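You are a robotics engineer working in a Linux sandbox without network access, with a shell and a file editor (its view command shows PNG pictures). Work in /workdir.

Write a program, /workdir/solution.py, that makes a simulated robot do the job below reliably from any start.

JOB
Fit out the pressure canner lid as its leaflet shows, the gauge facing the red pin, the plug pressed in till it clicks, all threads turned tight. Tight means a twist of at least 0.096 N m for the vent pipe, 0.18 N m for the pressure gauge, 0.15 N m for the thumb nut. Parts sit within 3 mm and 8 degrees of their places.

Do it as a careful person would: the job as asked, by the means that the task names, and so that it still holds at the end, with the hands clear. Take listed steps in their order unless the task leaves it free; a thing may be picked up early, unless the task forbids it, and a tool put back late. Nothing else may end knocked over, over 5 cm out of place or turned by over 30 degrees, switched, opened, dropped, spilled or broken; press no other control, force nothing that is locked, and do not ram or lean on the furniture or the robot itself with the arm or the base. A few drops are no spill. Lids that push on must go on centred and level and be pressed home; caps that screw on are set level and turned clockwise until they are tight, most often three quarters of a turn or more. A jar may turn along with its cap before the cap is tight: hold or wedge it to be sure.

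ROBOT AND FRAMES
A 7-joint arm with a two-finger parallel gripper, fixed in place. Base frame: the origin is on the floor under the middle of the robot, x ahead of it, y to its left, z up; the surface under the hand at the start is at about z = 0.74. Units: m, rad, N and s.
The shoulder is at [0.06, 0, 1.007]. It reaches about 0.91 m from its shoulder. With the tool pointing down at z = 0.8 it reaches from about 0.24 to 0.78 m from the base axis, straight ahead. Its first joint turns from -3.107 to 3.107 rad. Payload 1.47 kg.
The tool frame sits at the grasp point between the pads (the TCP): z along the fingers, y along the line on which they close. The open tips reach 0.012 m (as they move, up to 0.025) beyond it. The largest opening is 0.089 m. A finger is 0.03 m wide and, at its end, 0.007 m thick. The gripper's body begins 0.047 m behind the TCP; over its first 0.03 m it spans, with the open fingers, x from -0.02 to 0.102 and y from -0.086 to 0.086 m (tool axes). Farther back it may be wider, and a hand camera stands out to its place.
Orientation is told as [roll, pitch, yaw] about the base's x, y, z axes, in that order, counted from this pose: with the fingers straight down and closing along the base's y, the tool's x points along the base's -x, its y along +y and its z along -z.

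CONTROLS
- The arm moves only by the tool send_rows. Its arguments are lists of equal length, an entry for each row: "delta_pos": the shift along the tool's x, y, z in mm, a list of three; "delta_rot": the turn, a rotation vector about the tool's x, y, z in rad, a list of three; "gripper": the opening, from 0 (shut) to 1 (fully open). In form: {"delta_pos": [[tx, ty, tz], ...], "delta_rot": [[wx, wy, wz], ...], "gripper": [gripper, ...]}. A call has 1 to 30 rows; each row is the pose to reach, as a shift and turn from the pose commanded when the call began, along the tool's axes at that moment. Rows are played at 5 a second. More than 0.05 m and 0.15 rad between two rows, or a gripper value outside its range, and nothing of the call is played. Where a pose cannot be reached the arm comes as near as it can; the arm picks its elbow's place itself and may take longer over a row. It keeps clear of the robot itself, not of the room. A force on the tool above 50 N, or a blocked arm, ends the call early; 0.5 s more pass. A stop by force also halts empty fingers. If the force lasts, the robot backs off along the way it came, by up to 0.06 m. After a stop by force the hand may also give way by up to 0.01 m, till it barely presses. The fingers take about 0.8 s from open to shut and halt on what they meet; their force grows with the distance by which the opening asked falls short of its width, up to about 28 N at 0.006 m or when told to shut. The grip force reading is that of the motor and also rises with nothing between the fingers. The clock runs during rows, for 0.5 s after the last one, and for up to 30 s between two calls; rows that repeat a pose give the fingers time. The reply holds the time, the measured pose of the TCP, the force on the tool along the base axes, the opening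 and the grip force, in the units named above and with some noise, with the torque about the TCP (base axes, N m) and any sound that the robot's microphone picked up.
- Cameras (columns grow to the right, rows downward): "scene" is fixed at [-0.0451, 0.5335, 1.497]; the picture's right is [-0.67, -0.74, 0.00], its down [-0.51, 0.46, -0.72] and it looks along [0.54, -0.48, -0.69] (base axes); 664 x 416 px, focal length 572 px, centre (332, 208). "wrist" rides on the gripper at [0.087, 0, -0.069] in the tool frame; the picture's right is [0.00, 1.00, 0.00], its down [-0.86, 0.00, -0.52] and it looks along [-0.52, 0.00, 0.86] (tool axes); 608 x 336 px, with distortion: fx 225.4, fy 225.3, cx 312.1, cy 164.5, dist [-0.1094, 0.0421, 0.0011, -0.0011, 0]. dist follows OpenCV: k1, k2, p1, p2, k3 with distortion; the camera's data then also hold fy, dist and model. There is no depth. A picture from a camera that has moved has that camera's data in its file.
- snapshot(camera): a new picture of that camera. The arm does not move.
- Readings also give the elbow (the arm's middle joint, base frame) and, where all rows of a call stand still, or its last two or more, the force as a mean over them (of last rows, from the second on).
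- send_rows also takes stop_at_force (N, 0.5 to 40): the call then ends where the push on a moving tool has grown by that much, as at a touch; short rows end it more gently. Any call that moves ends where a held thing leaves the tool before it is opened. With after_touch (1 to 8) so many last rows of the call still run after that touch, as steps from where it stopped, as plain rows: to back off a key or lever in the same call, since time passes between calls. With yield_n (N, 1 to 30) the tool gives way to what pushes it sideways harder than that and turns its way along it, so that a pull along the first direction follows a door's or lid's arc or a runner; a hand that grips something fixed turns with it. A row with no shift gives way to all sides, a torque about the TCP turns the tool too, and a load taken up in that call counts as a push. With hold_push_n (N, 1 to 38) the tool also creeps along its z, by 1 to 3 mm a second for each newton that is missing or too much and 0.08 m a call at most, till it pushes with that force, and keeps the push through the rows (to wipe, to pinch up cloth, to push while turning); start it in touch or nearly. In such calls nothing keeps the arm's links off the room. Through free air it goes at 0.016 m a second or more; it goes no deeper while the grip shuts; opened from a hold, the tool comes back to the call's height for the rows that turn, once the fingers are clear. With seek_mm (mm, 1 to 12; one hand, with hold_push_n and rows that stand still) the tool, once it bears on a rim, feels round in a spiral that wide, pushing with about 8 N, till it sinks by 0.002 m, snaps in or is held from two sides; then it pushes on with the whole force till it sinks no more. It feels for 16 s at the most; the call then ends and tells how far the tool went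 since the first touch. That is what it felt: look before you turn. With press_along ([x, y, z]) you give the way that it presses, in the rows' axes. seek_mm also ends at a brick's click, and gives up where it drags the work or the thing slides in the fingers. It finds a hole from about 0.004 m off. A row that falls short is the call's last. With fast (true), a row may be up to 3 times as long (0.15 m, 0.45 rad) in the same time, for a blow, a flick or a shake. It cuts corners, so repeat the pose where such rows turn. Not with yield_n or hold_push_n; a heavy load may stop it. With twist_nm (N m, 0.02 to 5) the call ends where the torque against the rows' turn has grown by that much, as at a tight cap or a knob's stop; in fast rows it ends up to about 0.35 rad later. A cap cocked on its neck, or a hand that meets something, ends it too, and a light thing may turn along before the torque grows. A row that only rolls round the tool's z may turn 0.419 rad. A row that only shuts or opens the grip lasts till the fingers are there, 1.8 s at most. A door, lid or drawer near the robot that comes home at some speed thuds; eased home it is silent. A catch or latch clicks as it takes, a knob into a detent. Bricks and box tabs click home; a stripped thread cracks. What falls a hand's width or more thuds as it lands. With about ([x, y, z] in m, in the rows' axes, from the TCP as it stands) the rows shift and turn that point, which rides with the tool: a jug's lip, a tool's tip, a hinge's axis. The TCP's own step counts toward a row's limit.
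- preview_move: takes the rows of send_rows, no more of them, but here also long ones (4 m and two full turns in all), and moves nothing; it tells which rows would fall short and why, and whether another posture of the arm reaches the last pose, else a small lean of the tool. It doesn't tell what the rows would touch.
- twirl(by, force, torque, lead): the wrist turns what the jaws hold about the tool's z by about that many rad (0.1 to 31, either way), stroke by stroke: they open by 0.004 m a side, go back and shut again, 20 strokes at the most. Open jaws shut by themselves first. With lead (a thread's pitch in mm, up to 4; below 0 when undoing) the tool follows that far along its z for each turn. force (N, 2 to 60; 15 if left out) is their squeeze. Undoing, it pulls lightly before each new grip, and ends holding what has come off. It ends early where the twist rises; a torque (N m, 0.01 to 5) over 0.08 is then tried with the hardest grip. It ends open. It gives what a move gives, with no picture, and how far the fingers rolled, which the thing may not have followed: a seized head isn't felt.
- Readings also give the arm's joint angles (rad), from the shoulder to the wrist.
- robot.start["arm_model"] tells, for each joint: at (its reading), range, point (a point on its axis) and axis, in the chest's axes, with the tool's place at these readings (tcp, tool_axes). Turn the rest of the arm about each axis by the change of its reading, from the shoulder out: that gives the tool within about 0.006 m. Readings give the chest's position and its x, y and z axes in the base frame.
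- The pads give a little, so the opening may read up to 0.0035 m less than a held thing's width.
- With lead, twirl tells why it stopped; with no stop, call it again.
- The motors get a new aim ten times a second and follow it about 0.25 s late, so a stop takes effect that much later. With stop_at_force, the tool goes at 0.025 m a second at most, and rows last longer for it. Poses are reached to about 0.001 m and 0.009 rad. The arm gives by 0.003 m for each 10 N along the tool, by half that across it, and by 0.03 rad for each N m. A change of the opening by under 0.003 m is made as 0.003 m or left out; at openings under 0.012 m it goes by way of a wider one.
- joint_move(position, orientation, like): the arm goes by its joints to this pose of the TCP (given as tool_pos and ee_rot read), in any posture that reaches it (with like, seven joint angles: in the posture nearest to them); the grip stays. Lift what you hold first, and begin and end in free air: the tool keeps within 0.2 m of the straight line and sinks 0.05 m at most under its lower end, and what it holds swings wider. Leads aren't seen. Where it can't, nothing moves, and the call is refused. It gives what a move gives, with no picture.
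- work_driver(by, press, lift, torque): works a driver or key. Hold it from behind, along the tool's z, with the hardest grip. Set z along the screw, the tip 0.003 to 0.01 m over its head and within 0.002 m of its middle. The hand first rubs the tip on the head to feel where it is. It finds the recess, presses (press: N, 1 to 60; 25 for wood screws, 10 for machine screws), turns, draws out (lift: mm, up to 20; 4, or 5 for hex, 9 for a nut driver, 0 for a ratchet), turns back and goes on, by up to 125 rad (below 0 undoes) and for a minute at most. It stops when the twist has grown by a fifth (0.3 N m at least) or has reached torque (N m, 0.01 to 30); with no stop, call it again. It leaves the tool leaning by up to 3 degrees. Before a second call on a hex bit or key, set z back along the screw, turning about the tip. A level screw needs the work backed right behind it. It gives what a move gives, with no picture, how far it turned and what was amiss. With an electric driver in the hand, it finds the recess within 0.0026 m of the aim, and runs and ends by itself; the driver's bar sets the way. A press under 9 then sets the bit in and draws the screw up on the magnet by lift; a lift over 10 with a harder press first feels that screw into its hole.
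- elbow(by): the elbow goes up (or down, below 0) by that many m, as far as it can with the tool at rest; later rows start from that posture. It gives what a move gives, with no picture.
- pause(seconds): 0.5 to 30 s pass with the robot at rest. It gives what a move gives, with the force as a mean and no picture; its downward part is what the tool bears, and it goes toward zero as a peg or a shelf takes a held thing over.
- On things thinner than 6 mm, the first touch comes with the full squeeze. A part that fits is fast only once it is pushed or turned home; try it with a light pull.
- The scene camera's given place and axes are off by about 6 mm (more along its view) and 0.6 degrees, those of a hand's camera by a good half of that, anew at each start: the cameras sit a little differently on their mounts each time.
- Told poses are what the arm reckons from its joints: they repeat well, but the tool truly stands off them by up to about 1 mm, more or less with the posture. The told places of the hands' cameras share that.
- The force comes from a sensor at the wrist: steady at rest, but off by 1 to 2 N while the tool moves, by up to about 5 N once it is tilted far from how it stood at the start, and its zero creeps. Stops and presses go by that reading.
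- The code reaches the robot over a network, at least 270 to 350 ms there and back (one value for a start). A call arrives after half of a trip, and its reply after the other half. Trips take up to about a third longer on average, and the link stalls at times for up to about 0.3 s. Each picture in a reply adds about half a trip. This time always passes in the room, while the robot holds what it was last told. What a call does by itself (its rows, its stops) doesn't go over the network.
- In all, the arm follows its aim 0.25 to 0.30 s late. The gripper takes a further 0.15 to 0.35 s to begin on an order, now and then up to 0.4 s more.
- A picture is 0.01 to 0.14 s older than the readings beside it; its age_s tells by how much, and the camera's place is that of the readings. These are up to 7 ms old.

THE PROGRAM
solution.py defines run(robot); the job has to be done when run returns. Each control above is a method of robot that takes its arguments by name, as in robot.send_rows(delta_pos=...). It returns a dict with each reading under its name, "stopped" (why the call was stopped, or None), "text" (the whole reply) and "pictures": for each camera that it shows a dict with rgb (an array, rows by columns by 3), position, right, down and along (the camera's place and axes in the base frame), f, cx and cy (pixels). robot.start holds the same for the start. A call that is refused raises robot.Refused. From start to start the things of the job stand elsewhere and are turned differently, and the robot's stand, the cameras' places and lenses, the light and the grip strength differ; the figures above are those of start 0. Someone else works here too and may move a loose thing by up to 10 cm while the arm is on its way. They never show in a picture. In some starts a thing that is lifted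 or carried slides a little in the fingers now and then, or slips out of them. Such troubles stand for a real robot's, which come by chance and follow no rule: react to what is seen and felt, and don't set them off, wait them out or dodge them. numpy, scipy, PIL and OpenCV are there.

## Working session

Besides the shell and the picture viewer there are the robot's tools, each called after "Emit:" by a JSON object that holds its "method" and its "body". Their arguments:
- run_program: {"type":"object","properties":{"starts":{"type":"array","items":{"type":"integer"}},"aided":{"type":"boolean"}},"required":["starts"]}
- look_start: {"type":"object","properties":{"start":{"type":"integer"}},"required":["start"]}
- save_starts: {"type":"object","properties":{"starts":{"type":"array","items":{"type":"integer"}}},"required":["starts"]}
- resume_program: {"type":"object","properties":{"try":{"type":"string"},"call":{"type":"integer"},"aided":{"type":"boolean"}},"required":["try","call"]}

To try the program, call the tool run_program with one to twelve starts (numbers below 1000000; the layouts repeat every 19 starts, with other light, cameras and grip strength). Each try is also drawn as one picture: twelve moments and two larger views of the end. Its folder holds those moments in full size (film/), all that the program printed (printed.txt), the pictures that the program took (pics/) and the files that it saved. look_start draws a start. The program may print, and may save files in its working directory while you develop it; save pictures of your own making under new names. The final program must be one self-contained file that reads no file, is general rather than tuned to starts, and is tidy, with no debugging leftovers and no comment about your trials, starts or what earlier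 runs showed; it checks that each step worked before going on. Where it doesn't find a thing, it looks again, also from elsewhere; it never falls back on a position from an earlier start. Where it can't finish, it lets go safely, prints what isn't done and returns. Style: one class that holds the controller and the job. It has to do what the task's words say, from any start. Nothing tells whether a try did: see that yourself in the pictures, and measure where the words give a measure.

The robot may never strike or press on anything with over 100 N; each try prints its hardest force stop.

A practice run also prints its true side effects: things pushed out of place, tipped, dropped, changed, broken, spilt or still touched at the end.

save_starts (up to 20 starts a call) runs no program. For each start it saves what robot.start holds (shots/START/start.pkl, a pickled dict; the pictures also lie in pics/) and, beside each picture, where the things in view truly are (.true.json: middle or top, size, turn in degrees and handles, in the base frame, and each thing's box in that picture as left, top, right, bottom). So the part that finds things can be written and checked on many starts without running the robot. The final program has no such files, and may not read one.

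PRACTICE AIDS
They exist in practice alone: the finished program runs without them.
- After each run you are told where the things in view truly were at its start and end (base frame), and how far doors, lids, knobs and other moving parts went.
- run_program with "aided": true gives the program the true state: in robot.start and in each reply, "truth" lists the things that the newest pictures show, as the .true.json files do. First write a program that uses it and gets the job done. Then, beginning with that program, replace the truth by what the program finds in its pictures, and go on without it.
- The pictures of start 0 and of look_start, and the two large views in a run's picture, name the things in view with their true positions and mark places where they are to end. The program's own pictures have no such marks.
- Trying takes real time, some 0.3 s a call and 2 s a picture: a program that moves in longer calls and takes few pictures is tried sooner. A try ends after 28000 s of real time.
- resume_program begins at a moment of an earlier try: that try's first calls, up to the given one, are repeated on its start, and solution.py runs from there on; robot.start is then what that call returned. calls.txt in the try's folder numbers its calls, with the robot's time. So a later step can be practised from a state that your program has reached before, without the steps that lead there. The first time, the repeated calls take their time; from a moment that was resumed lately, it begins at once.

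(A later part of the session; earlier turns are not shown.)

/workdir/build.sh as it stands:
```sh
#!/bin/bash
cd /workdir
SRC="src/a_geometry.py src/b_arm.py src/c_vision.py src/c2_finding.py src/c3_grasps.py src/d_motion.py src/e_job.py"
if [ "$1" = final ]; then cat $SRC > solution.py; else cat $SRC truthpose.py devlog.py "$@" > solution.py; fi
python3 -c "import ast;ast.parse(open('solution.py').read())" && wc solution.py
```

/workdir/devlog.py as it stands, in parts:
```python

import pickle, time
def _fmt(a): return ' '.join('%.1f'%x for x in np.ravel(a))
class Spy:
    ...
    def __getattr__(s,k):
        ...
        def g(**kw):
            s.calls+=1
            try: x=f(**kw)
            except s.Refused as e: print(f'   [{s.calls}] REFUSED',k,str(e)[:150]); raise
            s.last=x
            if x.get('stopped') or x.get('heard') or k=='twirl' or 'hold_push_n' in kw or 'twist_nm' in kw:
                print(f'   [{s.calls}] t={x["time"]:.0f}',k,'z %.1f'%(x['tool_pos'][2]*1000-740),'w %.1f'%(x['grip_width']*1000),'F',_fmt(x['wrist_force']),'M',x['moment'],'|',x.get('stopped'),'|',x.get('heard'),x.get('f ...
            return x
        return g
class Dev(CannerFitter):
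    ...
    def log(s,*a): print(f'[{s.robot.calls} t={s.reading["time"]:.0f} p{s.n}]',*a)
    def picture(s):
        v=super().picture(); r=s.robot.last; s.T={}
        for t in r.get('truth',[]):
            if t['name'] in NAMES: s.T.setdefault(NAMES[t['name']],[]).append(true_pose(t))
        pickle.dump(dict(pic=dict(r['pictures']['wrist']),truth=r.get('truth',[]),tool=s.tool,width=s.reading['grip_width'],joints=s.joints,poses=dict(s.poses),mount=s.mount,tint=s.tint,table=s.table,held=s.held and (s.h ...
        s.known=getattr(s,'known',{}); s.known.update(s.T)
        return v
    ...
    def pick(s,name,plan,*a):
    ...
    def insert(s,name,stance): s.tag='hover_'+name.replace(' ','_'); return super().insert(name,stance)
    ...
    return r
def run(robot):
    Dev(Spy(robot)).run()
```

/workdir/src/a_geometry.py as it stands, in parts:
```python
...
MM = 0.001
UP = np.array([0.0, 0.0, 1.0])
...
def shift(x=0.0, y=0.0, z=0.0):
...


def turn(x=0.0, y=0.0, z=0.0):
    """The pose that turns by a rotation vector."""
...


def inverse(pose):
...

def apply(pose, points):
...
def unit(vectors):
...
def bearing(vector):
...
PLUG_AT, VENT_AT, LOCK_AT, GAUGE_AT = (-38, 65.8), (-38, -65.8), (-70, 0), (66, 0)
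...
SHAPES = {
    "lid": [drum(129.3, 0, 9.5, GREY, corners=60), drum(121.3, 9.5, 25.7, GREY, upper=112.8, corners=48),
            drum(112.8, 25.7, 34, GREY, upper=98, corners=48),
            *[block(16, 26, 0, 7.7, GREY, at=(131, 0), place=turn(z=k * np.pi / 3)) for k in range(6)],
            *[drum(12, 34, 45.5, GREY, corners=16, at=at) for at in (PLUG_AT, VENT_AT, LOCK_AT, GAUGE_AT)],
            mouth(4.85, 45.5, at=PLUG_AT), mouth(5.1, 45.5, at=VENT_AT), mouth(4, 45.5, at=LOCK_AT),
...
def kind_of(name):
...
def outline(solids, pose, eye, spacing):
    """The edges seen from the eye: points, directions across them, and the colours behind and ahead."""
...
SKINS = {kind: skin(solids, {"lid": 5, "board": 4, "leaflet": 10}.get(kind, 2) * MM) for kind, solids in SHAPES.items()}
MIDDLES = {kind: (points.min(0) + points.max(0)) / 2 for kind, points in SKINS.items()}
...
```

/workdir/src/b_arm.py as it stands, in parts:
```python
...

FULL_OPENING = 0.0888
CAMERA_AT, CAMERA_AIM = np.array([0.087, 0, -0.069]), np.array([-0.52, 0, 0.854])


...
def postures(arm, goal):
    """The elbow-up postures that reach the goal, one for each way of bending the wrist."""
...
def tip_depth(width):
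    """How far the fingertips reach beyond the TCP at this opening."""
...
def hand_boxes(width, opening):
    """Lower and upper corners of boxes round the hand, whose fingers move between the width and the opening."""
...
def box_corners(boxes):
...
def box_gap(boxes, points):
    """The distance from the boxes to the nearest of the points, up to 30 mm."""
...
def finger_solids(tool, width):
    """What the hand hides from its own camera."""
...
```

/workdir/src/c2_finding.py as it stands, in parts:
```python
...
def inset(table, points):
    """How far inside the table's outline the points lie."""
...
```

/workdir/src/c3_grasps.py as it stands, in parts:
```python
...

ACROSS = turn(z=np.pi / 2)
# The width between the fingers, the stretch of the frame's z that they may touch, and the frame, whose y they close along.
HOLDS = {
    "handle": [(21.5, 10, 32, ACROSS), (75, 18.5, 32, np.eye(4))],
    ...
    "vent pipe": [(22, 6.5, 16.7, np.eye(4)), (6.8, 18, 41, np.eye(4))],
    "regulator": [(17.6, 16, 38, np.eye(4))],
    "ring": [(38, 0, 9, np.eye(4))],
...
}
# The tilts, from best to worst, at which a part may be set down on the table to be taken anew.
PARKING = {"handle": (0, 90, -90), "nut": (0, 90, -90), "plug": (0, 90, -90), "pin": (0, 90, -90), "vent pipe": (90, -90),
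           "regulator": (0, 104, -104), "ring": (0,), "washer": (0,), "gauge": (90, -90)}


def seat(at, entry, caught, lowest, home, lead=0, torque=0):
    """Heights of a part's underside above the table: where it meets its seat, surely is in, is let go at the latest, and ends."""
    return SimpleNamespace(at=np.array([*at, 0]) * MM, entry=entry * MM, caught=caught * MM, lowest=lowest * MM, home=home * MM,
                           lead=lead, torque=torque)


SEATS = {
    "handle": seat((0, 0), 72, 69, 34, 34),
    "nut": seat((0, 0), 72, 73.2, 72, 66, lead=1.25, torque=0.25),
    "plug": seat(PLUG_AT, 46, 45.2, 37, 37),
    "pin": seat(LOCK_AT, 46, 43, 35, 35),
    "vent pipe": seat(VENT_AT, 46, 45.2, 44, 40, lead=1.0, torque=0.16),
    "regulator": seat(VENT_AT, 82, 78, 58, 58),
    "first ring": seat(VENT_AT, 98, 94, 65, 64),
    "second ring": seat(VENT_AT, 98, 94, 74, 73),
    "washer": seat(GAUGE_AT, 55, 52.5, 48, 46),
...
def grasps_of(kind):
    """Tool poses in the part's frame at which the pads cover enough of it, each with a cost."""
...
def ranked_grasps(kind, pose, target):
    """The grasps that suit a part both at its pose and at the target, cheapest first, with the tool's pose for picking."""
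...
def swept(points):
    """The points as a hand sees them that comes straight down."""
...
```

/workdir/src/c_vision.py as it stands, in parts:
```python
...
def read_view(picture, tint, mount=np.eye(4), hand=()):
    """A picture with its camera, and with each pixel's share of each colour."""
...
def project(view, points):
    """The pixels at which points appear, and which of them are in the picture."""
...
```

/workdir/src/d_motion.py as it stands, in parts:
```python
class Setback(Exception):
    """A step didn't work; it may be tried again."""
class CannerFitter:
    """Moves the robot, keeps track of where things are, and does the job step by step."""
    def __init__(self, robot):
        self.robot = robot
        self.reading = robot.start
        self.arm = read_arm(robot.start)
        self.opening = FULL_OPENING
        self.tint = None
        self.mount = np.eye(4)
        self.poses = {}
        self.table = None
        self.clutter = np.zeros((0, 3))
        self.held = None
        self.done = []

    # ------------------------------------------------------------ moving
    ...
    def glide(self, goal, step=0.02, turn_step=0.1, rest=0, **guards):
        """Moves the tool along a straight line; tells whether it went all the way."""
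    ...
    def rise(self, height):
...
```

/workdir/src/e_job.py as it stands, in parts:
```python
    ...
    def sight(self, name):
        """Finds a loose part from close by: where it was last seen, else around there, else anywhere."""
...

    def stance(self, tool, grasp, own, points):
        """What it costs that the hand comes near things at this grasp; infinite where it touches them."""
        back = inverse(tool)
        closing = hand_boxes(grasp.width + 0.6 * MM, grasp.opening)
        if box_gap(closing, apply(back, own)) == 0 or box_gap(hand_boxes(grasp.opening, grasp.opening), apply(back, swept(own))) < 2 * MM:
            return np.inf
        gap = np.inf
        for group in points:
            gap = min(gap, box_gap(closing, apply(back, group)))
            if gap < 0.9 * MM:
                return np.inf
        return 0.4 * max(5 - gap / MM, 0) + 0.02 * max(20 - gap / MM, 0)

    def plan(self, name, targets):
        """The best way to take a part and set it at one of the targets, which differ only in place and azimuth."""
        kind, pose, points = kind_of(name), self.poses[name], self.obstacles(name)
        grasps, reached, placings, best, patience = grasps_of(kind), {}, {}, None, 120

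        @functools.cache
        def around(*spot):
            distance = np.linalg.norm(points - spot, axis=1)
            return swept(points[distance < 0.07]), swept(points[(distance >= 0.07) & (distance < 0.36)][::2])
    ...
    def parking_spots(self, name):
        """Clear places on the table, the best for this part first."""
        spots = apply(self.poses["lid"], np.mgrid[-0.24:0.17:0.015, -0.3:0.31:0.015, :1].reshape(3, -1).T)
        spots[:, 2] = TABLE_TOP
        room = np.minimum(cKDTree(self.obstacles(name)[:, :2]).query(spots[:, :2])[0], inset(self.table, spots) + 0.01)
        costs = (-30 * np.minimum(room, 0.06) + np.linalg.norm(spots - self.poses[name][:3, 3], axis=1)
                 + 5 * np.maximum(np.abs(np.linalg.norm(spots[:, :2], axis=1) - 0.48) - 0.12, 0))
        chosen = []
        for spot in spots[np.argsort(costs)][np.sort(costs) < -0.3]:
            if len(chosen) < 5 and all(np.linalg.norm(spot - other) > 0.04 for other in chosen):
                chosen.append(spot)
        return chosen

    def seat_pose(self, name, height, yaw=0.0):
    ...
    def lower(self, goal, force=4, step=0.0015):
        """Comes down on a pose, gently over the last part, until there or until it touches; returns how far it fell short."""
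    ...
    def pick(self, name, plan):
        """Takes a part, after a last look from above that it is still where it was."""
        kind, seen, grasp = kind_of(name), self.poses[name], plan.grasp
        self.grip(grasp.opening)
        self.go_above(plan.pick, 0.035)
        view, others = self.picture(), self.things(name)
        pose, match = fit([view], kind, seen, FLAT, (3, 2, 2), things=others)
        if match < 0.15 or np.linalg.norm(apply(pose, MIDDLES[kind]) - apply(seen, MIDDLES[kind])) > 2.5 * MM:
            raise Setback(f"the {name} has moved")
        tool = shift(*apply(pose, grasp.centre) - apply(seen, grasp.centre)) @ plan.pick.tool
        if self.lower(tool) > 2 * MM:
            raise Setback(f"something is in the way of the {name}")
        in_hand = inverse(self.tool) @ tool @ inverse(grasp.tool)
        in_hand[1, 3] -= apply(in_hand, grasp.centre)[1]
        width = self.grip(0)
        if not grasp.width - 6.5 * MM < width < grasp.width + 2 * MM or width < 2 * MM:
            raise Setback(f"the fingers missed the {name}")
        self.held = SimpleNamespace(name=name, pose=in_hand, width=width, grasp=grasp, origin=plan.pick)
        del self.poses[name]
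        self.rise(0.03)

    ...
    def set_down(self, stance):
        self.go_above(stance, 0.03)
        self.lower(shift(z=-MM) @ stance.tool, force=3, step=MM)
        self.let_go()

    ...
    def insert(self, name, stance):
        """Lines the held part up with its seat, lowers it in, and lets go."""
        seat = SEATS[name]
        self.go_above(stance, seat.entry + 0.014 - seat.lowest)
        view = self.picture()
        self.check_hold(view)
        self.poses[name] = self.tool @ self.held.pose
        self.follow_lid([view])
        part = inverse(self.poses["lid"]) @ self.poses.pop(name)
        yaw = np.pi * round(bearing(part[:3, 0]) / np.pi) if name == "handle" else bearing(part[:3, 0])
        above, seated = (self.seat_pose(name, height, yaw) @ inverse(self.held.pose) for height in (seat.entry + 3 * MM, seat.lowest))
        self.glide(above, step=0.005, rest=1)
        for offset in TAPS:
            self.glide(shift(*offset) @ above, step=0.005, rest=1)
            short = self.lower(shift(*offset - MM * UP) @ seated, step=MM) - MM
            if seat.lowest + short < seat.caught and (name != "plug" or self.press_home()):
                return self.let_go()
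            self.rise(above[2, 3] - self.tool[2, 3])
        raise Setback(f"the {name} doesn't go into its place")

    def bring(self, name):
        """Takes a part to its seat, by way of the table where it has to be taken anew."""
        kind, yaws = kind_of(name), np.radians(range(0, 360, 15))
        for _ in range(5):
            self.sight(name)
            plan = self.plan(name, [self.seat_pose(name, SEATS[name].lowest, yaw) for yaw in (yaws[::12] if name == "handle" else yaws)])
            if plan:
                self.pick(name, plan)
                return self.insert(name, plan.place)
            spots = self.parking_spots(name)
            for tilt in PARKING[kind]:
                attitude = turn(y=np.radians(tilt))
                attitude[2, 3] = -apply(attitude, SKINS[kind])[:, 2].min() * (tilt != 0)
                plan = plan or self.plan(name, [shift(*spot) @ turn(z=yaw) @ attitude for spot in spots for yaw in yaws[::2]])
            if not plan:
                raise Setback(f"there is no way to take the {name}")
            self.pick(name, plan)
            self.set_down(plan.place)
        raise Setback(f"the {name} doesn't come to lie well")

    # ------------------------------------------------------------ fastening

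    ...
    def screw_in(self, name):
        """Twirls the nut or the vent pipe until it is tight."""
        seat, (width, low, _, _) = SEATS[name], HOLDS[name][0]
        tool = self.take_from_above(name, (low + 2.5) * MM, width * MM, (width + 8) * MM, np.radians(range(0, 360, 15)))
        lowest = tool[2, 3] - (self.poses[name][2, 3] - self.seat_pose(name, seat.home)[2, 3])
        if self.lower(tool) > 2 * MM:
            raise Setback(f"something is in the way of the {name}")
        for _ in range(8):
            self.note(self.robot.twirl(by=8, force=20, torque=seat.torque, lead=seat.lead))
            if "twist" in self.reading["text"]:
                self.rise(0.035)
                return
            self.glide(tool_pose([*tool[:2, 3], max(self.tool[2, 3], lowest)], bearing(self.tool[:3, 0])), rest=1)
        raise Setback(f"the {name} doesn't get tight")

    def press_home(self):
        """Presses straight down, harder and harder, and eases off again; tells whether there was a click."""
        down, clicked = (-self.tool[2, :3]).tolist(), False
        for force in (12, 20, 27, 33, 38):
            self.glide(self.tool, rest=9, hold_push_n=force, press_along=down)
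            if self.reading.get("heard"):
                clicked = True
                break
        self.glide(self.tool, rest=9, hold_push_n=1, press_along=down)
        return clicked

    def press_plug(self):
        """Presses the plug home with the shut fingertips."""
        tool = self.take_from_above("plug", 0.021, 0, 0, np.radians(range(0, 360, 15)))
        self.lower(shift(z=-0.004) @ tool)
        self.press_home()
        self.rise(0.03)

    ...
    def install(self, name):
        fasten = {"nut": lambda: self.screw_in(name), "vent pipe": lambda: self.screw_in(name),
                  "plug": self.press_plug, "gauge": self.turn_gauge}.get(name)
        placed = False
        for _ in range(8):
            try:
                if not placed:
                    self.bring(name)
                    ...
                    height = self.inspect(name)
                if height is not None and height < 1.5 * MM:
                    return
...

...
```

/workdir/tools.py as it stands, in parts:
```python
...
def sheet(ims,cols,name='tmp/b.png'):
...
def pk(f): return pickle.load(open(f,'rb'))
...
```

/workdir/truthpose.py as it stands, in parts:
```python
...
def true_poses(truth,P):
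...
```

View /workdir/tmp/b.png

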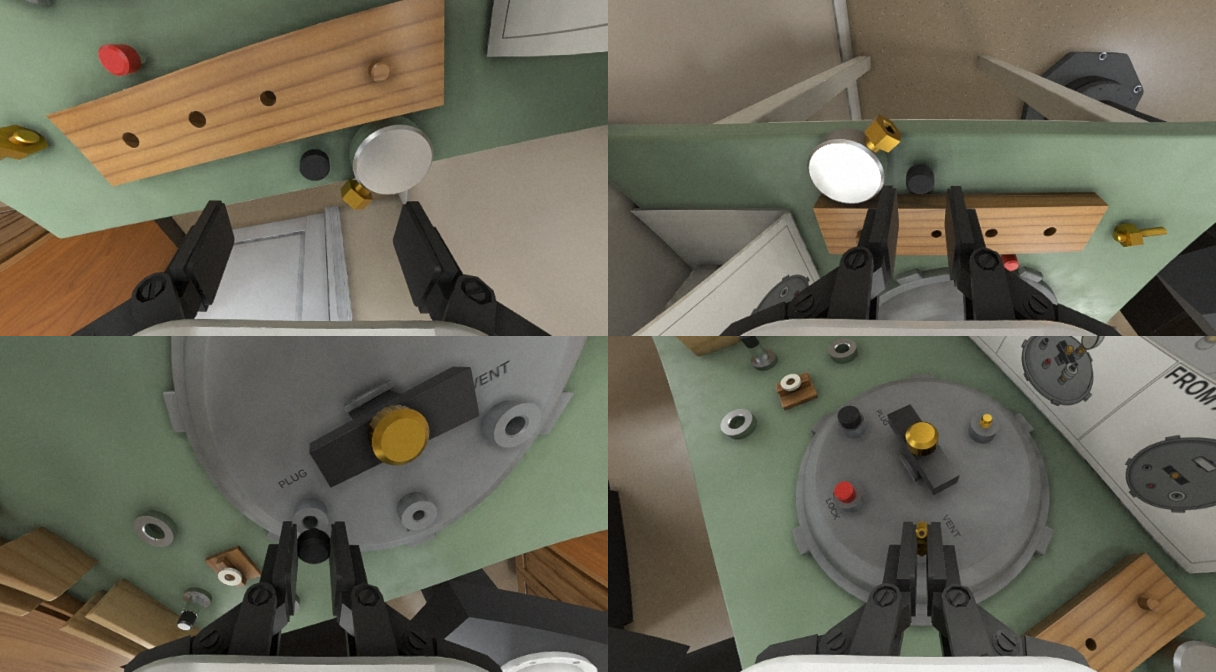

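```bash
cd /workdir && ls shots | tr '\n' ' '; python3 - <<'E'
p='devlog.py'; s=open(p).read()
s=s.replace("import pickle, time\n","import pickle, time, builtins\n_LOG=open('log.txt','a')\ndef print(*a):\n    builtins.print(*a,file=_LOG,flush=True)\n    if str(a[0]).startswith('Stopped'): builtins.print(*a)\n",1)
a=s.index("            if x.get('stopped') or"); b=s.index("            return x")
s=s[:a]+'''            if x.get('stopped') and 'stop_at_force' not in kw or x.get('heard') or k=='twirl' or 'hold_push_n' in kw or 'twist_nm' in kw:
                print(f'   [{s.calls}] t={x["time"]:.0f}',k,'z %.1f'%(x['tool_pos'][2]*1000-740),'w %.1f'%(x['grip_width']*1000),'F',_fmt(x['wrist_force']),'M',x['moment'],'|',(x.get('stopped') or '')[:60],'|',x.get('heard') or '',x.get('fingers rolled') or '')
'''+s[b:]
s=s.replace("    def picture(s):\n","    def picture(s):\n        if s.n>170: raise SystemError('too many pictures')\n")
s=s.replace("def run(robot):\n    Dev(Spy(robot)).run()","def run(robot):\n    try: Dev(Spy(robot)).run()\n    except SystemError as e: print('Stopped',e)")
open(p,'w').write(s)
p='src/c3_grasps.py'; s=open(p).read()
s=s.replace('82, 78, 58, 58','82, 78, 60, 60').replace('98, 94, 65, 64','100, 96, 66.2, 66.2').replace('98, 94, 74, 73','100, 96, 75.2, 75.2')
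open(p,'w').write(s)
E
cat > ph.py <<'E'
from tools import *
import time,sys,os
exec(''.join(open(f'src/{f}.py').read() for f in ('a_geometry','b_arm','c_vision','c2_finding','c3_grasps','d_motion','e_job')))
exec(open('truthpose.py').read())
np.set_printoptions(suppress=True,linewidth=200,precision=3)
def vfile(run,n): return glob.glob(f'runs/{run}/v_{n:03d}_*.pkl')[0]
def state(run,n,start=None):
    v=pk(vfile(run,n)); s=int(run.split('start')[1]) if start is None else start
    st=[d for d in glob.glob('shots/*') if int(d.split('/')[1])%19==s%19][0]
    F=CannerFitter(SimpleNamespace(start=pk(st+'/start.pkl')))
    F.poses=v['poses']; F.clutter=v['clutter']; F.table=v['table']; F.mount=v['mount']; F.tint=v['tint']; F.v=v
    return F
def view_of(run,n):
    v=pk(vfile(run,n)); w=read_view(v['pic'],v['tint'],v['mount'],finger_solids(v['tool'],v['width'])); w.raw=v; return w
def tl(T): return np.degrees(np.arctan2(T[2,0],-T[2,2]))
def say(p): return p and f'cost {p.cost:.2f} way {p.grasp.way} at {np.round(apply(inverse(p.grasp.tool),p.grasp.centre)/MM-[0,0,tip_depth(p.grasp.width)/MM],1)} pick {tl(p.pick.tool):.0f} c{p.pick.cost:.2f} place {tl(p.place.tool):.0f} c{p.place.cost:.2f} q {np.round(p.place.joints,1)}'
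def show(view,items,c,half=0.03,n=330,gain=1.2,creases=False):
    c=np.array(c,float); eye=view.camera[:3,3]; a=unit(c-eye); r=unit(np.cross(a,UP)); d=np.cross(a,r); D=np.linalg.norm(c-eye)
    g=(np.arange(n)-(n-1)/2)/n*2*half
    im=cv2.remap(np.ascontiguousarray(view.raw['pic']['rgb'][...,::-1]),project(view,c+g[None,:,None]*r+g[:,None,None]*d)[0],None,cv2.INTER_CUBIC)
    im=(255*(im/255.)**(1/gain)).astype(np.uint8)
    for kind,pose in items:
        P,A,b,h=outline(SHAPES[kind],pose,eye,half/14); Q=P[(b!=h)|creases]-eye; Q=Q*D/(Q@a)[:,None]
        for x,y in zip(Q@r/2/half*n+(n-1)/2,Q@d/2/half*n+(n-1)/2): cv2.circle(im,(int(x*16),int(y*16)),14,(255,0,255),-1,cv2.LINE_AA,4)
    return im
E
cat > tmp/p1.py <<'E'
import sys; sys.path.insert(0,'.')
from ph import *
F=state('018_start110',40)
pose=F.poses['plug']
for tilt in (90,-90,100,-100,105,-105):
    att=turn(y=np.radians(tilt)); att[2,3]=-apply(att,SKINS['plug'])[:,2].min()
    R=ranked_grasps('plug',pose,shift(0.4,0,0.74)@att); G=grasps_of('plug')
    print(tilt,len(R),[(round(c,2),G[i].way,round(tl(t))) for c,i,sp,t in R[:40:8]])
F=state('018_start102',29); T={}; true_poses(F.v['truth'],T)
for n in ('gauge','board','plug'): print(n,(apply(F.poses[n],MIDDLES[n])-apply(T[n],MIDDLES[n]))/MM)
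tool=F.v['tool'].copy(); tool[2,3]=0.7776
for n in ('gauge','board'): print(n,[box_gap(hand_boxes(.0272,.0272),apply(inverse(tool),apply(P[n],SKINS[n])))/MM for P in (F.poses,T)])
E
OMP_NUM_THREADS=1 python3 tmp/p1.py
```

```text
0 1 10 11 12 13 14 15 16 17 18 2 3 4 5 6 7 8 9 90 240 [(np.float64(3.08), (8, 150), -30), (np.float64(3.08), (8, 150), -30), (np.float64(3.08), (8, 150), -30), (np.float64(3.09), (8, 150), -30), (np.float64(3.09), (8, 150), -30)]
-90 48 [(np.float64(3.57), (8, -120), 60), (np.float64(3.57), (8, -120), 60), (np.float64(3.57), (8, -120), 60), (np.float64(3.97), (8, -110), 70), (np.float64(3.97), (8, -110), 70)]
100 936 [(np.float64(1.72), (8, 160), -20), (np.float64(1.72), (8, 160), -20), (np.float64(1.72), (8, 160), -20), (np.float64(1.76), (8, 160), -20), (np.float64(1.76), (8, 160), -20)]
-100 768 [(np.float64(1.61), (8, -120), 60), (np.float64(1.61), (8, -120), 60), (np.float64(1.61), (8, -120), 60), (np.float64(1.84), (8, -120), 60), (np.float64(1.84), (8, -120), 60)]
105 1488 [(np.float64(1.45), (8, 170), -10), (np.float64(1.45), (8, 170), -10), (np.float64(1.45), (8, 170), -10), (np.float64(1.45), (8, 170), -10), (np.float64(1.45), (8, 170), -10)]
-105 1440 [(np.float64(1.3), (8, -120), 60), (np.float64(1.3), (8, -120), 60), (np.float64(1.3), (8, -120), 60), (np.float64(1.45), (8, -120), 60), (np.float64(1.45), (8, -120), 60)]
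gauge [-0.09  -0.734  0.073]
board [-0.467 -1.124  0.432]
plug [ 0.517 -1.023 -0.182]
gauge [np.float64(2.7120455955820866), np.float64(3.212120198093513)]
board [np.float64(12.26930136473582), np.float64(12.767534994925098)]
```

```bash
cd /workdir && cat > tmp/p2.py <<'E'
import sys; sys.path.insert(0,'.')
from ph import *
ims=[]
for n in (29,33):
    w=view_of('018_start102',n); im=cv2.resize(w.raw['pic']['rgb'][...,::-1],None,fx=4,fy=4,interpolation=cv2.INTER_CUBIC)
    im=(255*(im/255.)**(1/1.8)).astype(np.uint8)
    wd=w.raw['width']
    for lo,hi in hand_boxes(wd,wd)[[0,1]]:
        C=box_corners(np.array([[lo,hi]])); px=project(w,apply(w.raw['tool'],C))[0]*4+1.5
        for i in range(8):
            for j in range(i):
                if bin(i^j).count('1')==1: cv2.line(im,tuple(px[i].astype(int)),tuple(px[j].astype(int)),(0,255,255),1)
    ims.append(im[680:1150,950:1550])
sheet(ims,2)
E
OMP_NUM_THREADS=1 python3 tmp/p2.py
```

```text
(no output)
```

View /workdir/tmp/b.png

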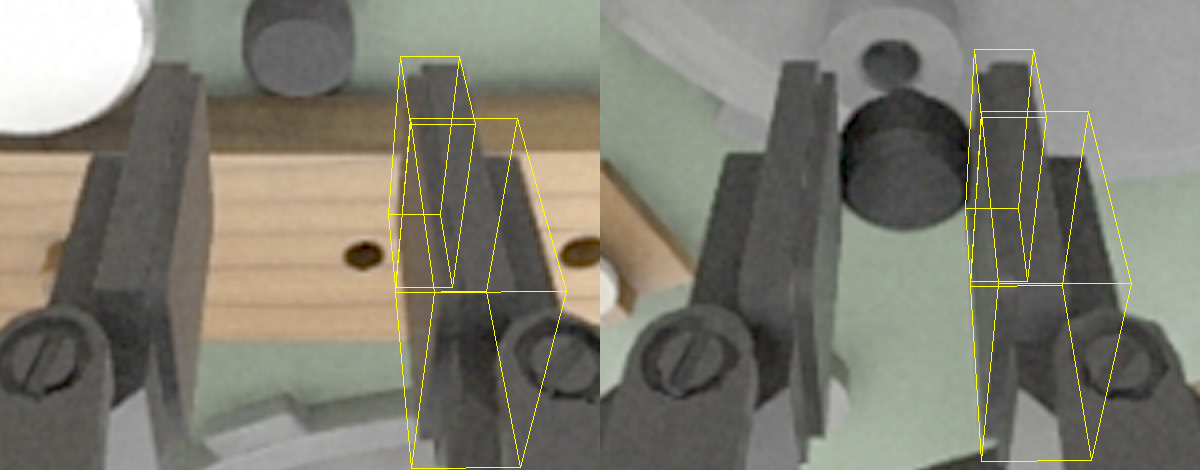

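```bash
cd /workdir && cat > tmp/p1.py <<'E'
import sys; sys.path.insert(0,'.')
from ph import *
F=state('018_start110',40); yaws=np.radians(range(0,360,15))
spots=F.parking_spots('plug'); print([np.round(apply(inverse(F.poses['lid']),s)/MM) for s in spots])
def att(kind,tilt):
    a=turn(y=np.radians(tilt)); a[2,3]=-apply(a,SKINS[kind])[:,2].min(); return a
for tilt in (90,-90,100,-100,105,-105):
    t0=time.time(); p=F.plan('plug',[shift(*s)@turn(z=y)@att('plug',tilt) for s in spots for y in yaws[::2]]); print(tilt,say(p),'%.1fs'%(time.time()-t0))
for tilt in (90,57):
  for yaw in range(0,360,45):
    F.poses['plug']=shift(*spots[0])@turn(z=np.radians(yaw))@att('plug',tilt)
    t0=time.time(); p=F.plan('plug',[F.seat_pose('plug',.037,y) for y in yaws]); print(tilt,yaw,say(p),'%.1fs'%(time.time()-t0))
E
OMP_NUM_THREADS=1 python3 tmp/p1.py
```

```text
[array([-165., -225.,   -0.]), array([-165., -180.,   -0.]), array([-150., -135.,   -0.]), array([-30., 225.,  -0.]), array([-165.,  120.,   -0.])]
90 None 0.5s
-90 None 0.5s
100 None 1.2s
-100 None 0.9s
105 None 1.6s
-105 cost 4.03 way (20, -120) at [-12.   0.  -2.] pick 60 c0.92 place -15 c0.00 q [-0.6  0.1  0.   2.6 -0.4  0.6 -0.7] 1.5s
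90 0 None 2.1s
90 45 None 3.5s
90 90 None 3.6s
90 135 None 0.5s
90 180 cost 7.74 way (20, -30) at [-12.   0.  -1.] pick 60 c0.00 place -30 c1.91 q [ 0.2 -0.1 -0.   2.7  1.4  0.3  1.2] 1.0s
90 225 cost 7.72 way (20, -30) at [-12.   0.  -1.] pick 60 c0.00 place -30 c1.91 q [ 0.2 -0.1 -0.   2.7  1.4  0.3  1.2] 3.7s
90 270 cost 7.73 way (20, -30) at [-12.   0.  -1.] pick 60 c0.00 place -30 c1.91 q [ 0.2 -0.1 -0.   2.7  1.4  0.3  1.2] 3.2s
90 315 None 3.0s
57 0 cost 4.02 way (20, 50) at [-12.   0.  -3.] pick -7 c0.00 place 50 c1.53 q [ 0.5  0.  -0.   2.7 -1.8  0.7  2.6] 6.7s
57 45 cost 4.10 way (20, 50) at [-12.   0.  -3.] pick -7 c0.00 place 50 c1.53 q [ 0.5  0.  -0.   2.7 -1.8  0.7  2.6] 11.3s
57 90 cost 4.20 way (20, 50) at [-12.   0.  -3.] pick -7 c0.00 place 50 c1.53 q [ 0.5  0.  -0.   2.7 -1.8  0.7  2.6] 10.7s
57 135 cost 6.21 way (20, 50) at [-12.  -0.  -2.] pick -6 c0.00 place 50 c1.80 q [-0.2  0.5  0.   2.   0.6  1.3 -2.7] 1.3s
57 180 cost 3.95 way (20, 50) at [-12.   0.  -3.] pick -7 c0.00 place 50 c1.53 q [ 0.5  0.  -0.   2.7 -1.8  0.7  2.6] 4.6s
57 225 cost 3.75 way (20, 0) at [-8.  0. -3.] pick 57 c0.00 place 0 c1.56 q [ 0.2  0.   0.   2.5  0.   0.6 -2.7] 11.8s
57 270 cost 3.90 way (20, 50) at [-12.   0.  -3.] pick -7 c0.00 place 50 c1.53 q [ 0.5  0.  -0.   2.7 -1.8  0.7  2.6] 10.5s
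57 315 cost 3.95 way (20, 50) at [-12.   0.  -3.] pick -7 c0.00 place 50 c1.53 q [ 0.5  0.  -0.   2.7 -1.8  0.7  2.6] 6.2s
```

```bash
cd /workdir && python3 - <<'E'
p='src/c3_grasps.py'; s=open(p).read()
a=s.index('# The tilts, from best'); b=s.index('def seat(')
s=s[:a]+'''# The tilts, from best to worst, at which a part may be set down on the table to be taken anew.
PARKING = {"handle": (0, 90), "nut": (0, 30, 92), "plug": (57, 100), "pin": (0, 90, 110), "vent pipe": (90,),
           "regulator": (0, 25, 104), "ring": (0,), "washer": (0,), "gauge": (90,)}


'''+s[b:]
s=s.replace('"pin": seat(LOCK_AT, 46, 43, 35, 35)','"pin": seat(LOCK_AT, 46, 43, 40, 35)')
open(p,'w').write(s)

p='src/d_motion.py'; s=open(p).read()
s=s.replace("        self.done = []\n","        self.failed = []\n        self.done = []\n")
open(p,'w').write(s)

p='src/e_job.py'; s=open(p).read()
s=s.replace('''        if box_gap(closing, apply(back, own)) == 0 or box_gap(hand_boxes(grasp.opening, grasp.opening), apply(back, swept(own))) < 2 * MM:
            return np.inf
        gap = np.inf
''','''        gap = 1.5 * box_gap(hand_boxes(grasp.opening, grasp.opening), apply(back, swept(own)))
        if gap < 1.5 * MM or box_gap(closing, apply(back, own)) == 0:
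            return np.inf
''')
s=s.replace('''        return 0.4 * max(5 - gap / MM, 0) + 0.02 * max(20 - gap / MM, 0)
''','''            room = gap
        mishaps = sum(np.linalg.norm((failed - tool)[:3] * [0.03, 0.03, 0.03, 1]) < 0.012 for failed in self.failed)
        return 0.4 * max(5 - gap / MM, 0) + 0.02 * max(20 - gap / MM, 0) + 2 * mishaps
''')
a=s.index('    def stance('); b=s.index('    def plan(')
s=s[:a]+'''    def stance(self, tool, grasp, own, points):
        """What it costs that the hand comes near things at this grasp, or failed there before; infinite where it touches them."""
        back, closing = inverse(tool), hand_boxes(grasp.width + 0.6 * MM, grasp.opening)
        play, gap = box_gap(hand_boxes(grasp.opening, grasp.opening), apply(back, swept(own))), np.inf
        if play < MM or box_gap(closing, apply(back, own)) == 0:
            return np.inf
        for group in points:
            gap = min(gap, box_gap(closing, apply(back, group)))
            if gap < 0.9 * MM:
                return np.inf
        mishaps = sum(np.linalg.norm((failed - tool)[:3] * [0.03, 0.03, 0.03, 1]) < 0.012 for failed in self.failed)
        return 0.4 * max(5 - gap / MM, 0) + 0.02 * max(20 - gap / MM, 0) + 0.4 * max(2.5 - play / MM, 0) + 2 * mishaps

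'''+s[b:]
a=s.index('    def bring('); b=s.index('    # ------------------------------------------------------------ fastening')
s=s[:a]+'''    def plan_parking(self, name, limit):
        """The best way to set a part down where and how it is easier to take, if that costs less than the limit."""
        kind, spots, best = kind_of(name), self.parking_spots(name), None
        for (rank, tilt), side in itertools.product(enumerate(PARKING[kind]), (1, -1)):
            if not spots or 2 * rank >= limit or side < 0 and tilt == 0:
                continue
            attitude = turn(y=np.radians(side * tilt))
            attitude[2, 3] = -apply(attitude, SKINS[kind])[:, 2].min()
            plan = self.plan(name, [shift(*spot) @ turn(z=yaw) @ attitude for spot in spots for yaw in YAWS[::2]])
            if plan and plan.cost + 2 * rank < limit:
                best, limit = plan, plan.cost + 2 * rank
        return best

    def bring(self, name):
        """Takes a part to its seat, by way of the table where it has to be taken anew."""
        seats = [self.seat_pose(name, SEATS[name].lowest, yaw) for yaw in (YAWS[::12] if name == "handle" else YAWS)]
        for detours in range(6):
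            self.sight(name)
            direct = self.plan(name, seats)
            detour = self.plan_parking(name, direct.cost - 4.5 - detours if direct else np.inf)
            if not direct and not detour:
                raise Setback(f"there is no way to take the {name}")
            self.pick(name, detour or direct)
            if not detour:
                return self.insert(name, direct.place)
            self.set_down(detour.place)
        raise Setback(f"the {name} doesn't come to lie well")

'''+s[b:]
s=s.replace("np.radians(range(0, 360, 15)))","YAWS)")
s=s.replace('''        if self.lower(tool) > 2 * MM:
            raise Setback(f"something is in the way of the {name}")
        in_hand''','''        self.failed.append(tool)
        if self.lower(tool) > 2 * MM:
            raise Setback(f"something is in the way of the {name}")
        in_hand''')
s=s.replace("        del self.poses[name]\n        self.rise(0.03)","        del self.poses[name], self.failed[-1]\n        self.rise(0.03)")
a=s.index('    def press_home'); b=s.index('    def press_plug')
s=s[:a]+'''    def press_home(self):
        """Presses straight down, harder and harder, and eases off again; tells whether there was a click."""
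        down, idle, clicked = (-self.tool[2, :3]).tolist(), np.array(self.reading["wrist_force"]), False
        for force in (10, 18, 25, 30, 34, 38, 38, 1):
            if not clicked or force == 1:
                relief = GIVE * (self.reading["wrist_force"] - idle) * [1, 1, 0]
                self.glide(shift(*relief) @ self.tool, rest=8, hold_push_n=force, press_along=down)
                clicked = clicked or bool(self.reading.get("heard"))
        return clicked

'''+s[b:]
s=s.replace("if height is not None and height < 1.5 * MM:","if height is not None and height < 2.2 * MM:")
open(p,'w').write(s)
p='src/c3_grasps.py'; s=open(p).read()
s=s.replace("ACROSS = turn(z=np.pi / 2)\n","ACROSS = turn(z=np.pi / 2)\nYAWS = np.radians(range(0, 360, 15))\n")
open(p,'w').write(s)
p='src/b_arm.py'; s=open(p).read()
s=s.replace("FULL_OPENING = 0.0888\n","FULL_OPENING = 0.0888\nGIVE = 0.15 * MM\n")
open(p,'w').write(s)
E
cat > tmp/p1.py <<'E'
import sys; sys.path.insert(0,'.')
from ph import *
F=state('018_start110',40)
spots=F.parking_spots('plug')
def att(kind,tilt):
    a=turn(y=np.radians(tilt)); a[2,3]=-apply(a,SKINS[kind])[:,2].min(); return a
def go(name):
    k=kind_of(name); t0=time.time(); d=F.plan(name,[F.seat_pose(name,SEATS[name].lowest,y) for y in (YAWS[::12] if name=='handle' else YAWS)])
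    p=F.plan_parking(name,d.cost-4.5 if d else np.inf)
    print('   direct',say(d)); 
    if p: print('   park to %.0f'%np.degrees(np.arccos((p.place.tool@inverse(p.grasp.tool))[2,2])),say(p),'%.1fs'%(time.time()-t0))
go('plug')
for name,tilts in (('plug',(180,90)),('pin',(180,90)),('nut',(180,90)),('regulator',(180,104)),('handle',(180,90))):
  keep=F.poses[name]
  for tilt in tilts:
    for yaw in (0,120,240)[:1 if tilt==180 else 3]:
      F.poses[name]=shift(*spots[1])@turn(z=np.radians(yaw))@att(name,tilt); print(name,tilt,yaw); go(name)
  F.poses[name]=keep
E
OMP_NUM_THREADS=1 python3 tmp/p1.py | cut -c1-150
```

```text
   direct None
   park to 100 cost 4.39 way (8, -110) at [-12.  -0.  -2.] pick 70 c0.76 place -10 c0.51 q [-0.6  0.   0.   2.6 -0.3  0.6 -0.9] 2.8s
plug 180 0
   direct None
   park to 100 cost 4.87 way (8, 160) at [-12.  -0.  -0.] pick -20 c0.20 place 60 c0.48 q [ 0.2  0.4  0.   2.4  1.5  1.  -2.7] 1.6s
plug 90 0
   direct None
   park to 57 cost 1.01 way (20, 80) at [ 0.  0. -2.] pick -10 c0.00 place 23 c0.00 q [-0.7 -0.1 -0.   2.8  1.   0.4 -2.2] 4.1s
plug 90 120
   direct None
   park to 57 cost 1.00 way (20, -90) at [ 8.  -0.  -4.5] pick 0 c0.00 place -33 c0.00 q [-0.7  0.1 -0.   2.6  0.6  0.9  0.4] 1.2s
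plug 90 240
   direct cost 7.72 way (20, -30) at [-12.   0.  -1.] pick 60 c0.00 place -30 c1.91 q [ 0.2 -0.1 -0.   2.7  1.4  0.3  1.2]
   park to 57 cost 0.92 way (20, 70) at [ 0.  0. -2.] pick -20 c0.00 place 13 c0.00 q [-0.6  0.   0.   2.7 -0.5  0.5  1.9] 5.2s
pin 180 0
   direct None
   park to 90 cost 5.55 way (6.6, 140) at [-8.  0.  0.] pick -40 c0.41 place 50 c0.31 q [-1.1  0.4  0.   2.3  0.8  1.2 -2.8] 2.4s
pin 90 0
   direct None
   park to 90 cost 0.09 way (15, 90) at [ 0.   0.  -4.5] pick 0 c0.00 place 0 c0.00 q [-0.5 -0.   0.   2.8  0.   0.4 -0.5] 1.0s
pin 90 120
   direct None
   park to 90 cost 0.09 way (15, -90) at [ 0.   0.  -4.5] pick 0 c0.00 place 0 c0.00 q [-0.5 -0.1 -0.   2.9  0.   0.4  0.5] 0.6s
pin 90 240
   direct cost 5.74 way (15, -40) at [-8.  0.  0.] pick 50 c0.00 place -40 c1.28 q [ 0.4  0.1  0.   2.6 -0.9  0.9 -0.6]
nut 180 0
   direct None
nut 90 0
   direct cost 3.82 way (24, 70) at [ 0.   0.  -4.5] pick -20 c0.14 place 70 c1.86 q [-0.5  0.6  0.   2.   1.   1.5 -2.7]
nut 90 120
   direct cost 6.27 way (24, 70) at [ 8. -0. -2.] pick -20 c0.00 place 70 c1.87 q [-0.5  0.6  0.   2.   1.   1.5 -2.7]
nut 90 240
   direct cost 3.63 way (24, 70) at [ 0.   0.  -4.5] pick -20 c0.00 place 70 c1.84 q [ 0.5  0.6 -0.   2.  -0.9  1.5  2.7]
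regulator 180 0
   direct None
regulator 104 0
   direct None
   park to 104 cost 0.16 way (17.6, 100) at [ 0.  0. -6.] pick -4 c0.02 place -4 c0.02 q [-0.5  0.  -0.   2.7 -0.1  0.5 -0.5] 3.4s
regulator 104 120
   direct None
   park to 104 cost 0.38 way (17.6, -110) at [ 4. -0. -6.] pick -6 c0.00 place -6 c0.00 q [-0.5 -0.1 -0.   2.8  0.1  0.5  0.4] 1.6s
regulator 104 240
   direct cost 2.47 way (17.6, 60) at [ 4.  0. -2.] pick -44 c0.00 place 60 c0.00 q [-0.7  0.3  0.   2.3  1.   1.3 -2.6]
handle 180 0
   direct None
handle 90 0
   direct None
   park to 90 cost 0.02 way (75, 90) at [ 0.  0. -6.] pick 0 c0.00 place 0 c0.00 q [-0.5  0.   0.   2.7  0.   0.4 -0.5] 1.4s
handle 90 120
   direct None
   park to 90 cost 0.02 way (75, -90) at [ 0.  0. -6.] pick 0 c0.00 place 0 c0.00 q [-0.5 -0.1 -0.   2.9  0.   0.3  0.5] 0.6s
handle 90 240
   direct cost 2.60 way (75, -40) at [-8.   0.  -4.5] pick 50 c0.00 place -40 c0.26 q [0.  0.7 0.  1.6 0.  1.6 0. ]
```

```bash
cd /workdir && python3 - <<'E'
p='src/c3_grasps.py'; s=open(p).read()
s=s.replace('"nut": (0, 30, 92), "plug": (57, 100), "pin": (0, 90, 110)','"nut": (0, 30, 97), "plug": (57, 100), "pin": (0, 100)')
s=s.replace('"handle": (0, 90)','"handle": (0, 15, 100)')
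s=s.replace('"regulator": [(17.6, 16, 38, np.eye(4))]','"regulator": [(17.6, 16, 38, np.eye(4)), (34, 0, 6.2, np.eye(4))]')
open(p,'w').write(s)
p='src/e_job.py'; s=open(p).read()
a=s.index('    def plan_parking('); b=s.index('    def bring(')
s=s[:a]+'''    def plan_parking(self, name, limit):
        """The best way to set a part down where and how it is easier to take, if that costs less than the limit.

        A lying part is laid across the arm's reach, since the hand can lean both ways there.
        """
        kind, spots, best = kind_of(name), self.parking_spots(name), None
        for (rank, tilt), side, drop in itertools.product(enumerate(PARKING[kind]), (1, -1), (0, 3.5)):
            penalty = 2 * rank + 0.4 * drop
            if not spots or penalty >= limit or tilt == 0 and (side < 0 or drop):
                continue
            attitude = turn(y=np.radians(side * tilt))
            attitude[2, 3] = drop * MM - apply(attitude, SKINS[kind])[:, 2].min()
            yaws = np.radians([90, -90, 70, -70, 110, -110]) if tilt > 80 else YAWS[::2]
            plan = self.plan(name, [shift(*spot) @ turn(z=bearing(spot) + yaw) @ attitude for spot in spots for yaw in yaws])
            if plan and plan.cost + penalty < limit:
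                best, limit = plan, plan.cost + penalty
        return best

'''+s[b:]
s=s.replace("self.lower(shift(z=-MM) @ stance.tool, force=3, step=MM)","self.lower(shift(z=-0.5 * MM) @ stance.tool, force=3, step=MM)")
open(p,'w').write(s)
E
cat > tmp/p1.py <<'E'
import sys; sys.path.insert(0,'.')
from ph import *
F=state('018_start110',40)
spots=F.parking_spots('plug')
def att(kind,tilt):
    a=turn(y=np.radians(tilt)); a[2,3]=-apply(a,SKINS[kind])[:,2].min(); return a
def falls(k,P):
    t=np.degrees(np.arccos(np.clip(P[2,2],-1,1))); to={'plug':57 if t<70 else 90,'regulator':0 if t<50 else 104}.get(k,0 if t<50 else 90)
    if t>1:
        ax=unit(np.cross(UP,P[:3,2])); P=shift(*P[:3,3])@turn(*ax*np.radians(to-t))@shift(*-P[:3,3])@P
    return shift(z=0.74-apply(P,SKINS[k])[:,2].min())@P
def chain_(name):
    k=kind_of(name); out=''
    for n in range(5):
        d=F.plan(name,[F.seat_pose(name,SEATS[name].lowest,y) for y in (YAWS[::12] if name=='handle' else YAWS)])
        p=F.plan_parking(name,d.cost-4.5-n if d else np.inf)
        if p:
            P=p.place.tool@inverse(p.grasp.tool); out+=' -> %.0f+%.0f(c%.1f w%g %.0f/%.0f)'%(np.degrees(np.arccos(P[2,2])),(apply(P,SKINS[k])[:,2].min()-.74)/MM,p.cost,p.grasp.way[0],tl(p.pick.tool),tl(p.place.tool)); F.poses[name]=falls(k,P)
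        else: return out+(' -> SEAT(c%.1f w%g %.0f/%.0f)'%(d.cost,d.grasp.way[0],tl(d.pick.tool),tl(d.place.tool)) if d else ' -> NONE')
    return out+' LOOP'
if __name__=='__main__':
 for name,tilts in (('plug',(180,)),('pin',(180,90)),('nut',(180,90)),('regulator',(180,104)),('handle',(180,90)),('vent pipe',(90,)),('gauge',(90,-90))):
  keep=F.poses[name]
  for tilt in tilts:
    for yaw in (0,120,200)[:1 if tilt==180 else 3]:
      F.poses[name]=shift(*spots[1])@turn(z=np.radians(yaw))@att(name,tilt); t0=time.time(); print(name,tilt,yaw,chain_(name),'%.0fs'%(time.time()-t0),flush=True)
  F.poses[name]=keep
E
OMP_NUM_THREADS=1 python3 tmp/p1.py | cut -c1-190
```

```text
plug 180 0  -> 100+0(c4.6 w8 -20/60) -> 100+0(c2.1 w20 -20/-10) -> 57+0(c1.2 w20 -10/23) -> SEAT(c4.5 w20 3/60) 38s
pin 180 0  -> 100+0(c4.1 w6.6 -30/50) -> SEAT(c6.2 w15 50/-40) 4s
pin 90 0  -> 100+0(c0.5 w15 0/-10) -> 100+0(c0.5 w15 -0/-10) -> SEAT(c7.2 w15 50/-40) 4s
pin 90 120  -> 100+0(c0.6 w15 -10/-0) -> SEAT(c6.2 w15 50/-40) 3s
pin 90 200  -> 100+0(c0.6 w15 0/10) -> SEAT(c5.7 w15 50/-40) 3s
nut 180 0  -> 97+4(c3.7 w24 50/-33) -> SEAT(c3.6 w24 -20/70) 9s
nut 90 0  -> SEAT(c3.8 w24 -20/70) 5s
nut 90 120  -> SEAT(c6.3 w24 -20/70) 1s
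nut 90 200  -> SEAT(c4.0 w24 -10/80) 2s
regulator 180 0  -> 104+0(c1.4 w34 -40/36) -> SEAT(c2.2 w34 -44/60) 6s
regulator 104 0  -> 104+0(c0.2 w17.6 -4/-4) -> SEAT(c5.5 w17.6 -24/80) 17s
regulator 104 120  -> 104+0(c0.3 w34 4/4) -> SEAT(c2.3 w34 -34/70) 10s
regulator 104 200  -> SEAT(c4.1 w34 64/-40) 2s
handle 180 0  -> 100+3(c5.1 w75 -20/60) -> 100+0(c2.8 w75 50/40) -> 100+0(c0.6 w75 -10/-0) -> 100+0(c0.6 w75 -0/-10) -> SEAT(c2.6 w75 50/-40) 68s
handle 90 0  -> 100+0(c0.3 w75 0/-10) -> SEAT(c2.6 w75 50/-40) 11s
handle 90 120  -> 100+0(c0.4 w75 -10/-0) -> SEAT(c2.6 w75 50/-40) 5s
handle 90 200  -> 100+0(c0.3 w75 0/10) -> SEAT(c2.6 w75 50/-40) 4s
vent pipe 90 0  -> 90+0(c0.1 w22 0/0) -> SEAT(c2.8 w6.8 -20/70) 7s
vent pipe 90 120  -> 90+0(c0.1 w22 0/0) -> SEAT(c2.5 w6.8 50/-40) 6s
vent pipe 90 200  -> 90+0(c0.1 w22 0/0) -> SEAT(c2.3 w6.8 -40/50) 6s
gauge 90 0  -> SEAT(c2.6 w52 -10/80) 2s
gauge 90 120  -> 90+0(c0.4 w52 -10/-10) -> SEAT(c1.9 w52 -20/70) 4s
gauge 90 200  -> 90+0(c0.1 w52 0/0) -> SEAT(c1.9 w52 -20/70) 4s
gauge -90 0  -> 90+0(c0.3 w52 -10/-10) -> SEAT(c1.9 w52 -20/70) 4s
gauge -90 120  -> SEAT(c2.3 w52 -30/60) 5s
gauge -90 200  -> SEAT(c2.3 w52 -20/70) 3s
```

```bash
cd /workdir && python3 - <<'E'
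p='src/c3_grasps.py'; s=open(p).read()
s=s.replace('"pin": seat(LOCK_AT, 46, 43, 40, 35)','"pin": seat(LOCK_AT, 46, 44, 42.5, 35)')
open(p,'w').write(s)
p='src/e_job.py'; s=open(p).read()
s=s.replace("for height in (seat.entry + 3 * MM, seat.lowest))","for height in (seat.entry + 3 * MM, seat.home))")
s=s.replace("if seat.lowest + short < seat.caught","if seat.home + short < seat.caught")
open(p,'w').write(s)
E
cat > tmp/p3.py <<'E'
import sys; sys.path.insert(0,'.'); sys.path.insert(0,'tmp')
from p1 import *
name='plug'; F.poses[name]=shift(*spots[1])@att(name,180)
p=F.plan_parking(name,np.inf); P=falls(name,p.place.tool@inverse(p.grasp.tool)); F.poses[name]=P
print(P, apply(inverse(F.poses['lid']),P[:3,3]))
for side in (1,-1):
    a=att(name,57*side); sp=F.parking_spots(name)
    R=ranked_grasps(name,P,shift(*sp[0])@a); G=grasps_of(name); seen=set()
    for c,i,spin,t in R:
        if (G[i].way,round(spin,2)) not in seen and len(seen)<8:
            seen.add((G[i].way,round(spin,2))); print(side,'%.2f'%c,G[i].way,'%.0f'%tl(t),postures(F.arm,t))
    print(say(F.plan(name,[shift(*s)@turn(z=y)@a for s in sp for y in YAWS[::2]])))
for yaw in (0,120,200):
    F.poses['pin']=shift(*spots[1])@turn(z=np.radians(yaw))@att('pin',90); print(chain_('pin'))
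E
OMP_NUM_THREADS=1 python3 tmp/p3.py | cut -c1-190
```

```text
[[ 0.    -0.648 -0.761  0.442]
 [-0.    -0.761  0.648  0.251]
 [-1.     0.    -0.     0.75 ]
 [ 0.     0.     0.     1.   ]] [-0.045  0.24   0.01 ]
1 0.78 (20, 70) -20 [array([ 0.725,  0.293,  0.   ,  2.325, -0.669,  0.577, -1.135])]
1 0.82 (20, 80) -10 [array([ 0.661,  0.28 ,  0.   ,  2.335, -0.351,  0.517, -1.47 ])]
1 0.93 (20, 90) -0 [array([ 0.627,  0.29 ,  0.   ,  2.318,  0.   ,  0.533, -1.809])]
1 1.05 (20, 60) -30 [array([ 0.789,  0.324,  0.   ,  2.298, -0.899,  0.691, -0.89 ])]
1 1.34 (20, 100) 10 [array([ 0.566,  0.314,  0.   ,  2.259,  0.281,  0.64 , -2.103])]
1 1.41 (20, 50) -40 [array([ 0.883,  0.377,  0.   ,  2.263, -1.039,  0.842, -0.701])]
1 1.50 (8, 60) -30 [array([ 0.769,  0.322,  0.   ,  2.298, -0.906,  0.684, -0.903])]
1 1.62 (20, 110) 20 [array([ 0.49 ,  0.365,  0.   ,  2.177,  0.465,  0.788, -2.309])]
cost 4.71 way (20, 120) at [-8.  0. -2.] pick 30 c1.69 place 63 c0.30 q [ 0.2  0.6  0.   2.   1.5  1.1 -2.6]
-1 0.78 (20, -70) 20 [array([ 0.725,  0.293,  0.   ,  2.326, -0.67 ,  0.577,  2.007])]
-1 0.82 (20, -80) 10 [array([ 0.661,  0.28 ,  0.   ,  2.336, -0.351,  0.517,  1.671])]
-1 0.93 (20, -90) 0 [array([0.627, 0.29 , 0.   , 2.318, 0.   , 0.533, 1.332])]
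-1 1.05 (20, -60) 30 [array([ 0.789,  0.324,  0.   ,  2.298, -0.899,  0.691,  2.251])]
-1 1.34 (20, -100) -10 [array([0.566, 0.314, 0.   , 2.259, 0.281, 0.64 , 1.039])]
-1 1.41 (20, -50) 40 [array([ 0.883,  0.377,  0.   ,  2.263, -1.039,  0.842,  2.441])]
-1 1.50 (8, -60) 30 [array([ 0.769,  0.322,  0.   ,  2.298, -0.906,  0.684,  2.239])]
-1 1.71 (8, -80) 10 [array([ 0.659,  0.284,  0.   ,  2.335, -0.354,  0.513,  1.672])]
cost 5.54 way (20, -100) at [ 4.  0. -1.] pick -10 c1.07 place -43 c0.04 q [0.3 0.7 0.  1.8 0.8 1.1 0.8]
 -> 100+0(c0.5 w15 0/-10) -> 100+0(c0.5 w15 -0/-10) -> SEAT(c6.1 w15 -40/50)
 -> 100+0(c0.6 w15 -10/-0) -> SEAT(c5.4 w15 50/-40)
 -> 100+0(c0.6 w15 0/10) -> SEAT(c4.9 w15 50/-40)
```

```bash
cd /workdir && python3 - <<'E'
p='src/e_job.py'; s=open(p).read()
s=s.replace("inset(self.table, spots) + 0.01)","inset(self.table, spots) - 0.005)")
s=s.replace("costs = (-30 * np.minimum(room, 0.06) + np.linalg.norm(spots - self.poses[name][:3, 3], axis=1)","costs = (-40 * np.minimum(room, 0.06) + np.linalg.norm(spots - self.poses[name][:3, 3], axis=1)")
s=s.replace("[np.sort(costs) < -0.3]","[np.sort(costs) < costs.min() + 0.6]").replace("if len(chosen) < 5 and all(np.linalg.norm(spot - other) > 0.04","if len(chosen) < 4 and all(np.linalg.norm(spot - other) > 0.03")
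s=s.replace('''            attitude[2, 3] = drop * MM - apply(attitude, SKINS[kind])[:, 2].min()
''','''            attitude[:2, 3] = -apply(attitude, MIDDLES[kind])[:2]
            attitude[2, 3] = drop * MM - apply(attitude, SKINS[kind])[:, 2].min()
''').replace("if not spots or penalty","if penalty")
open(p,'w').write(s)
E
./build.sh
```

```text
 1370  8525 73391 solution.py
```

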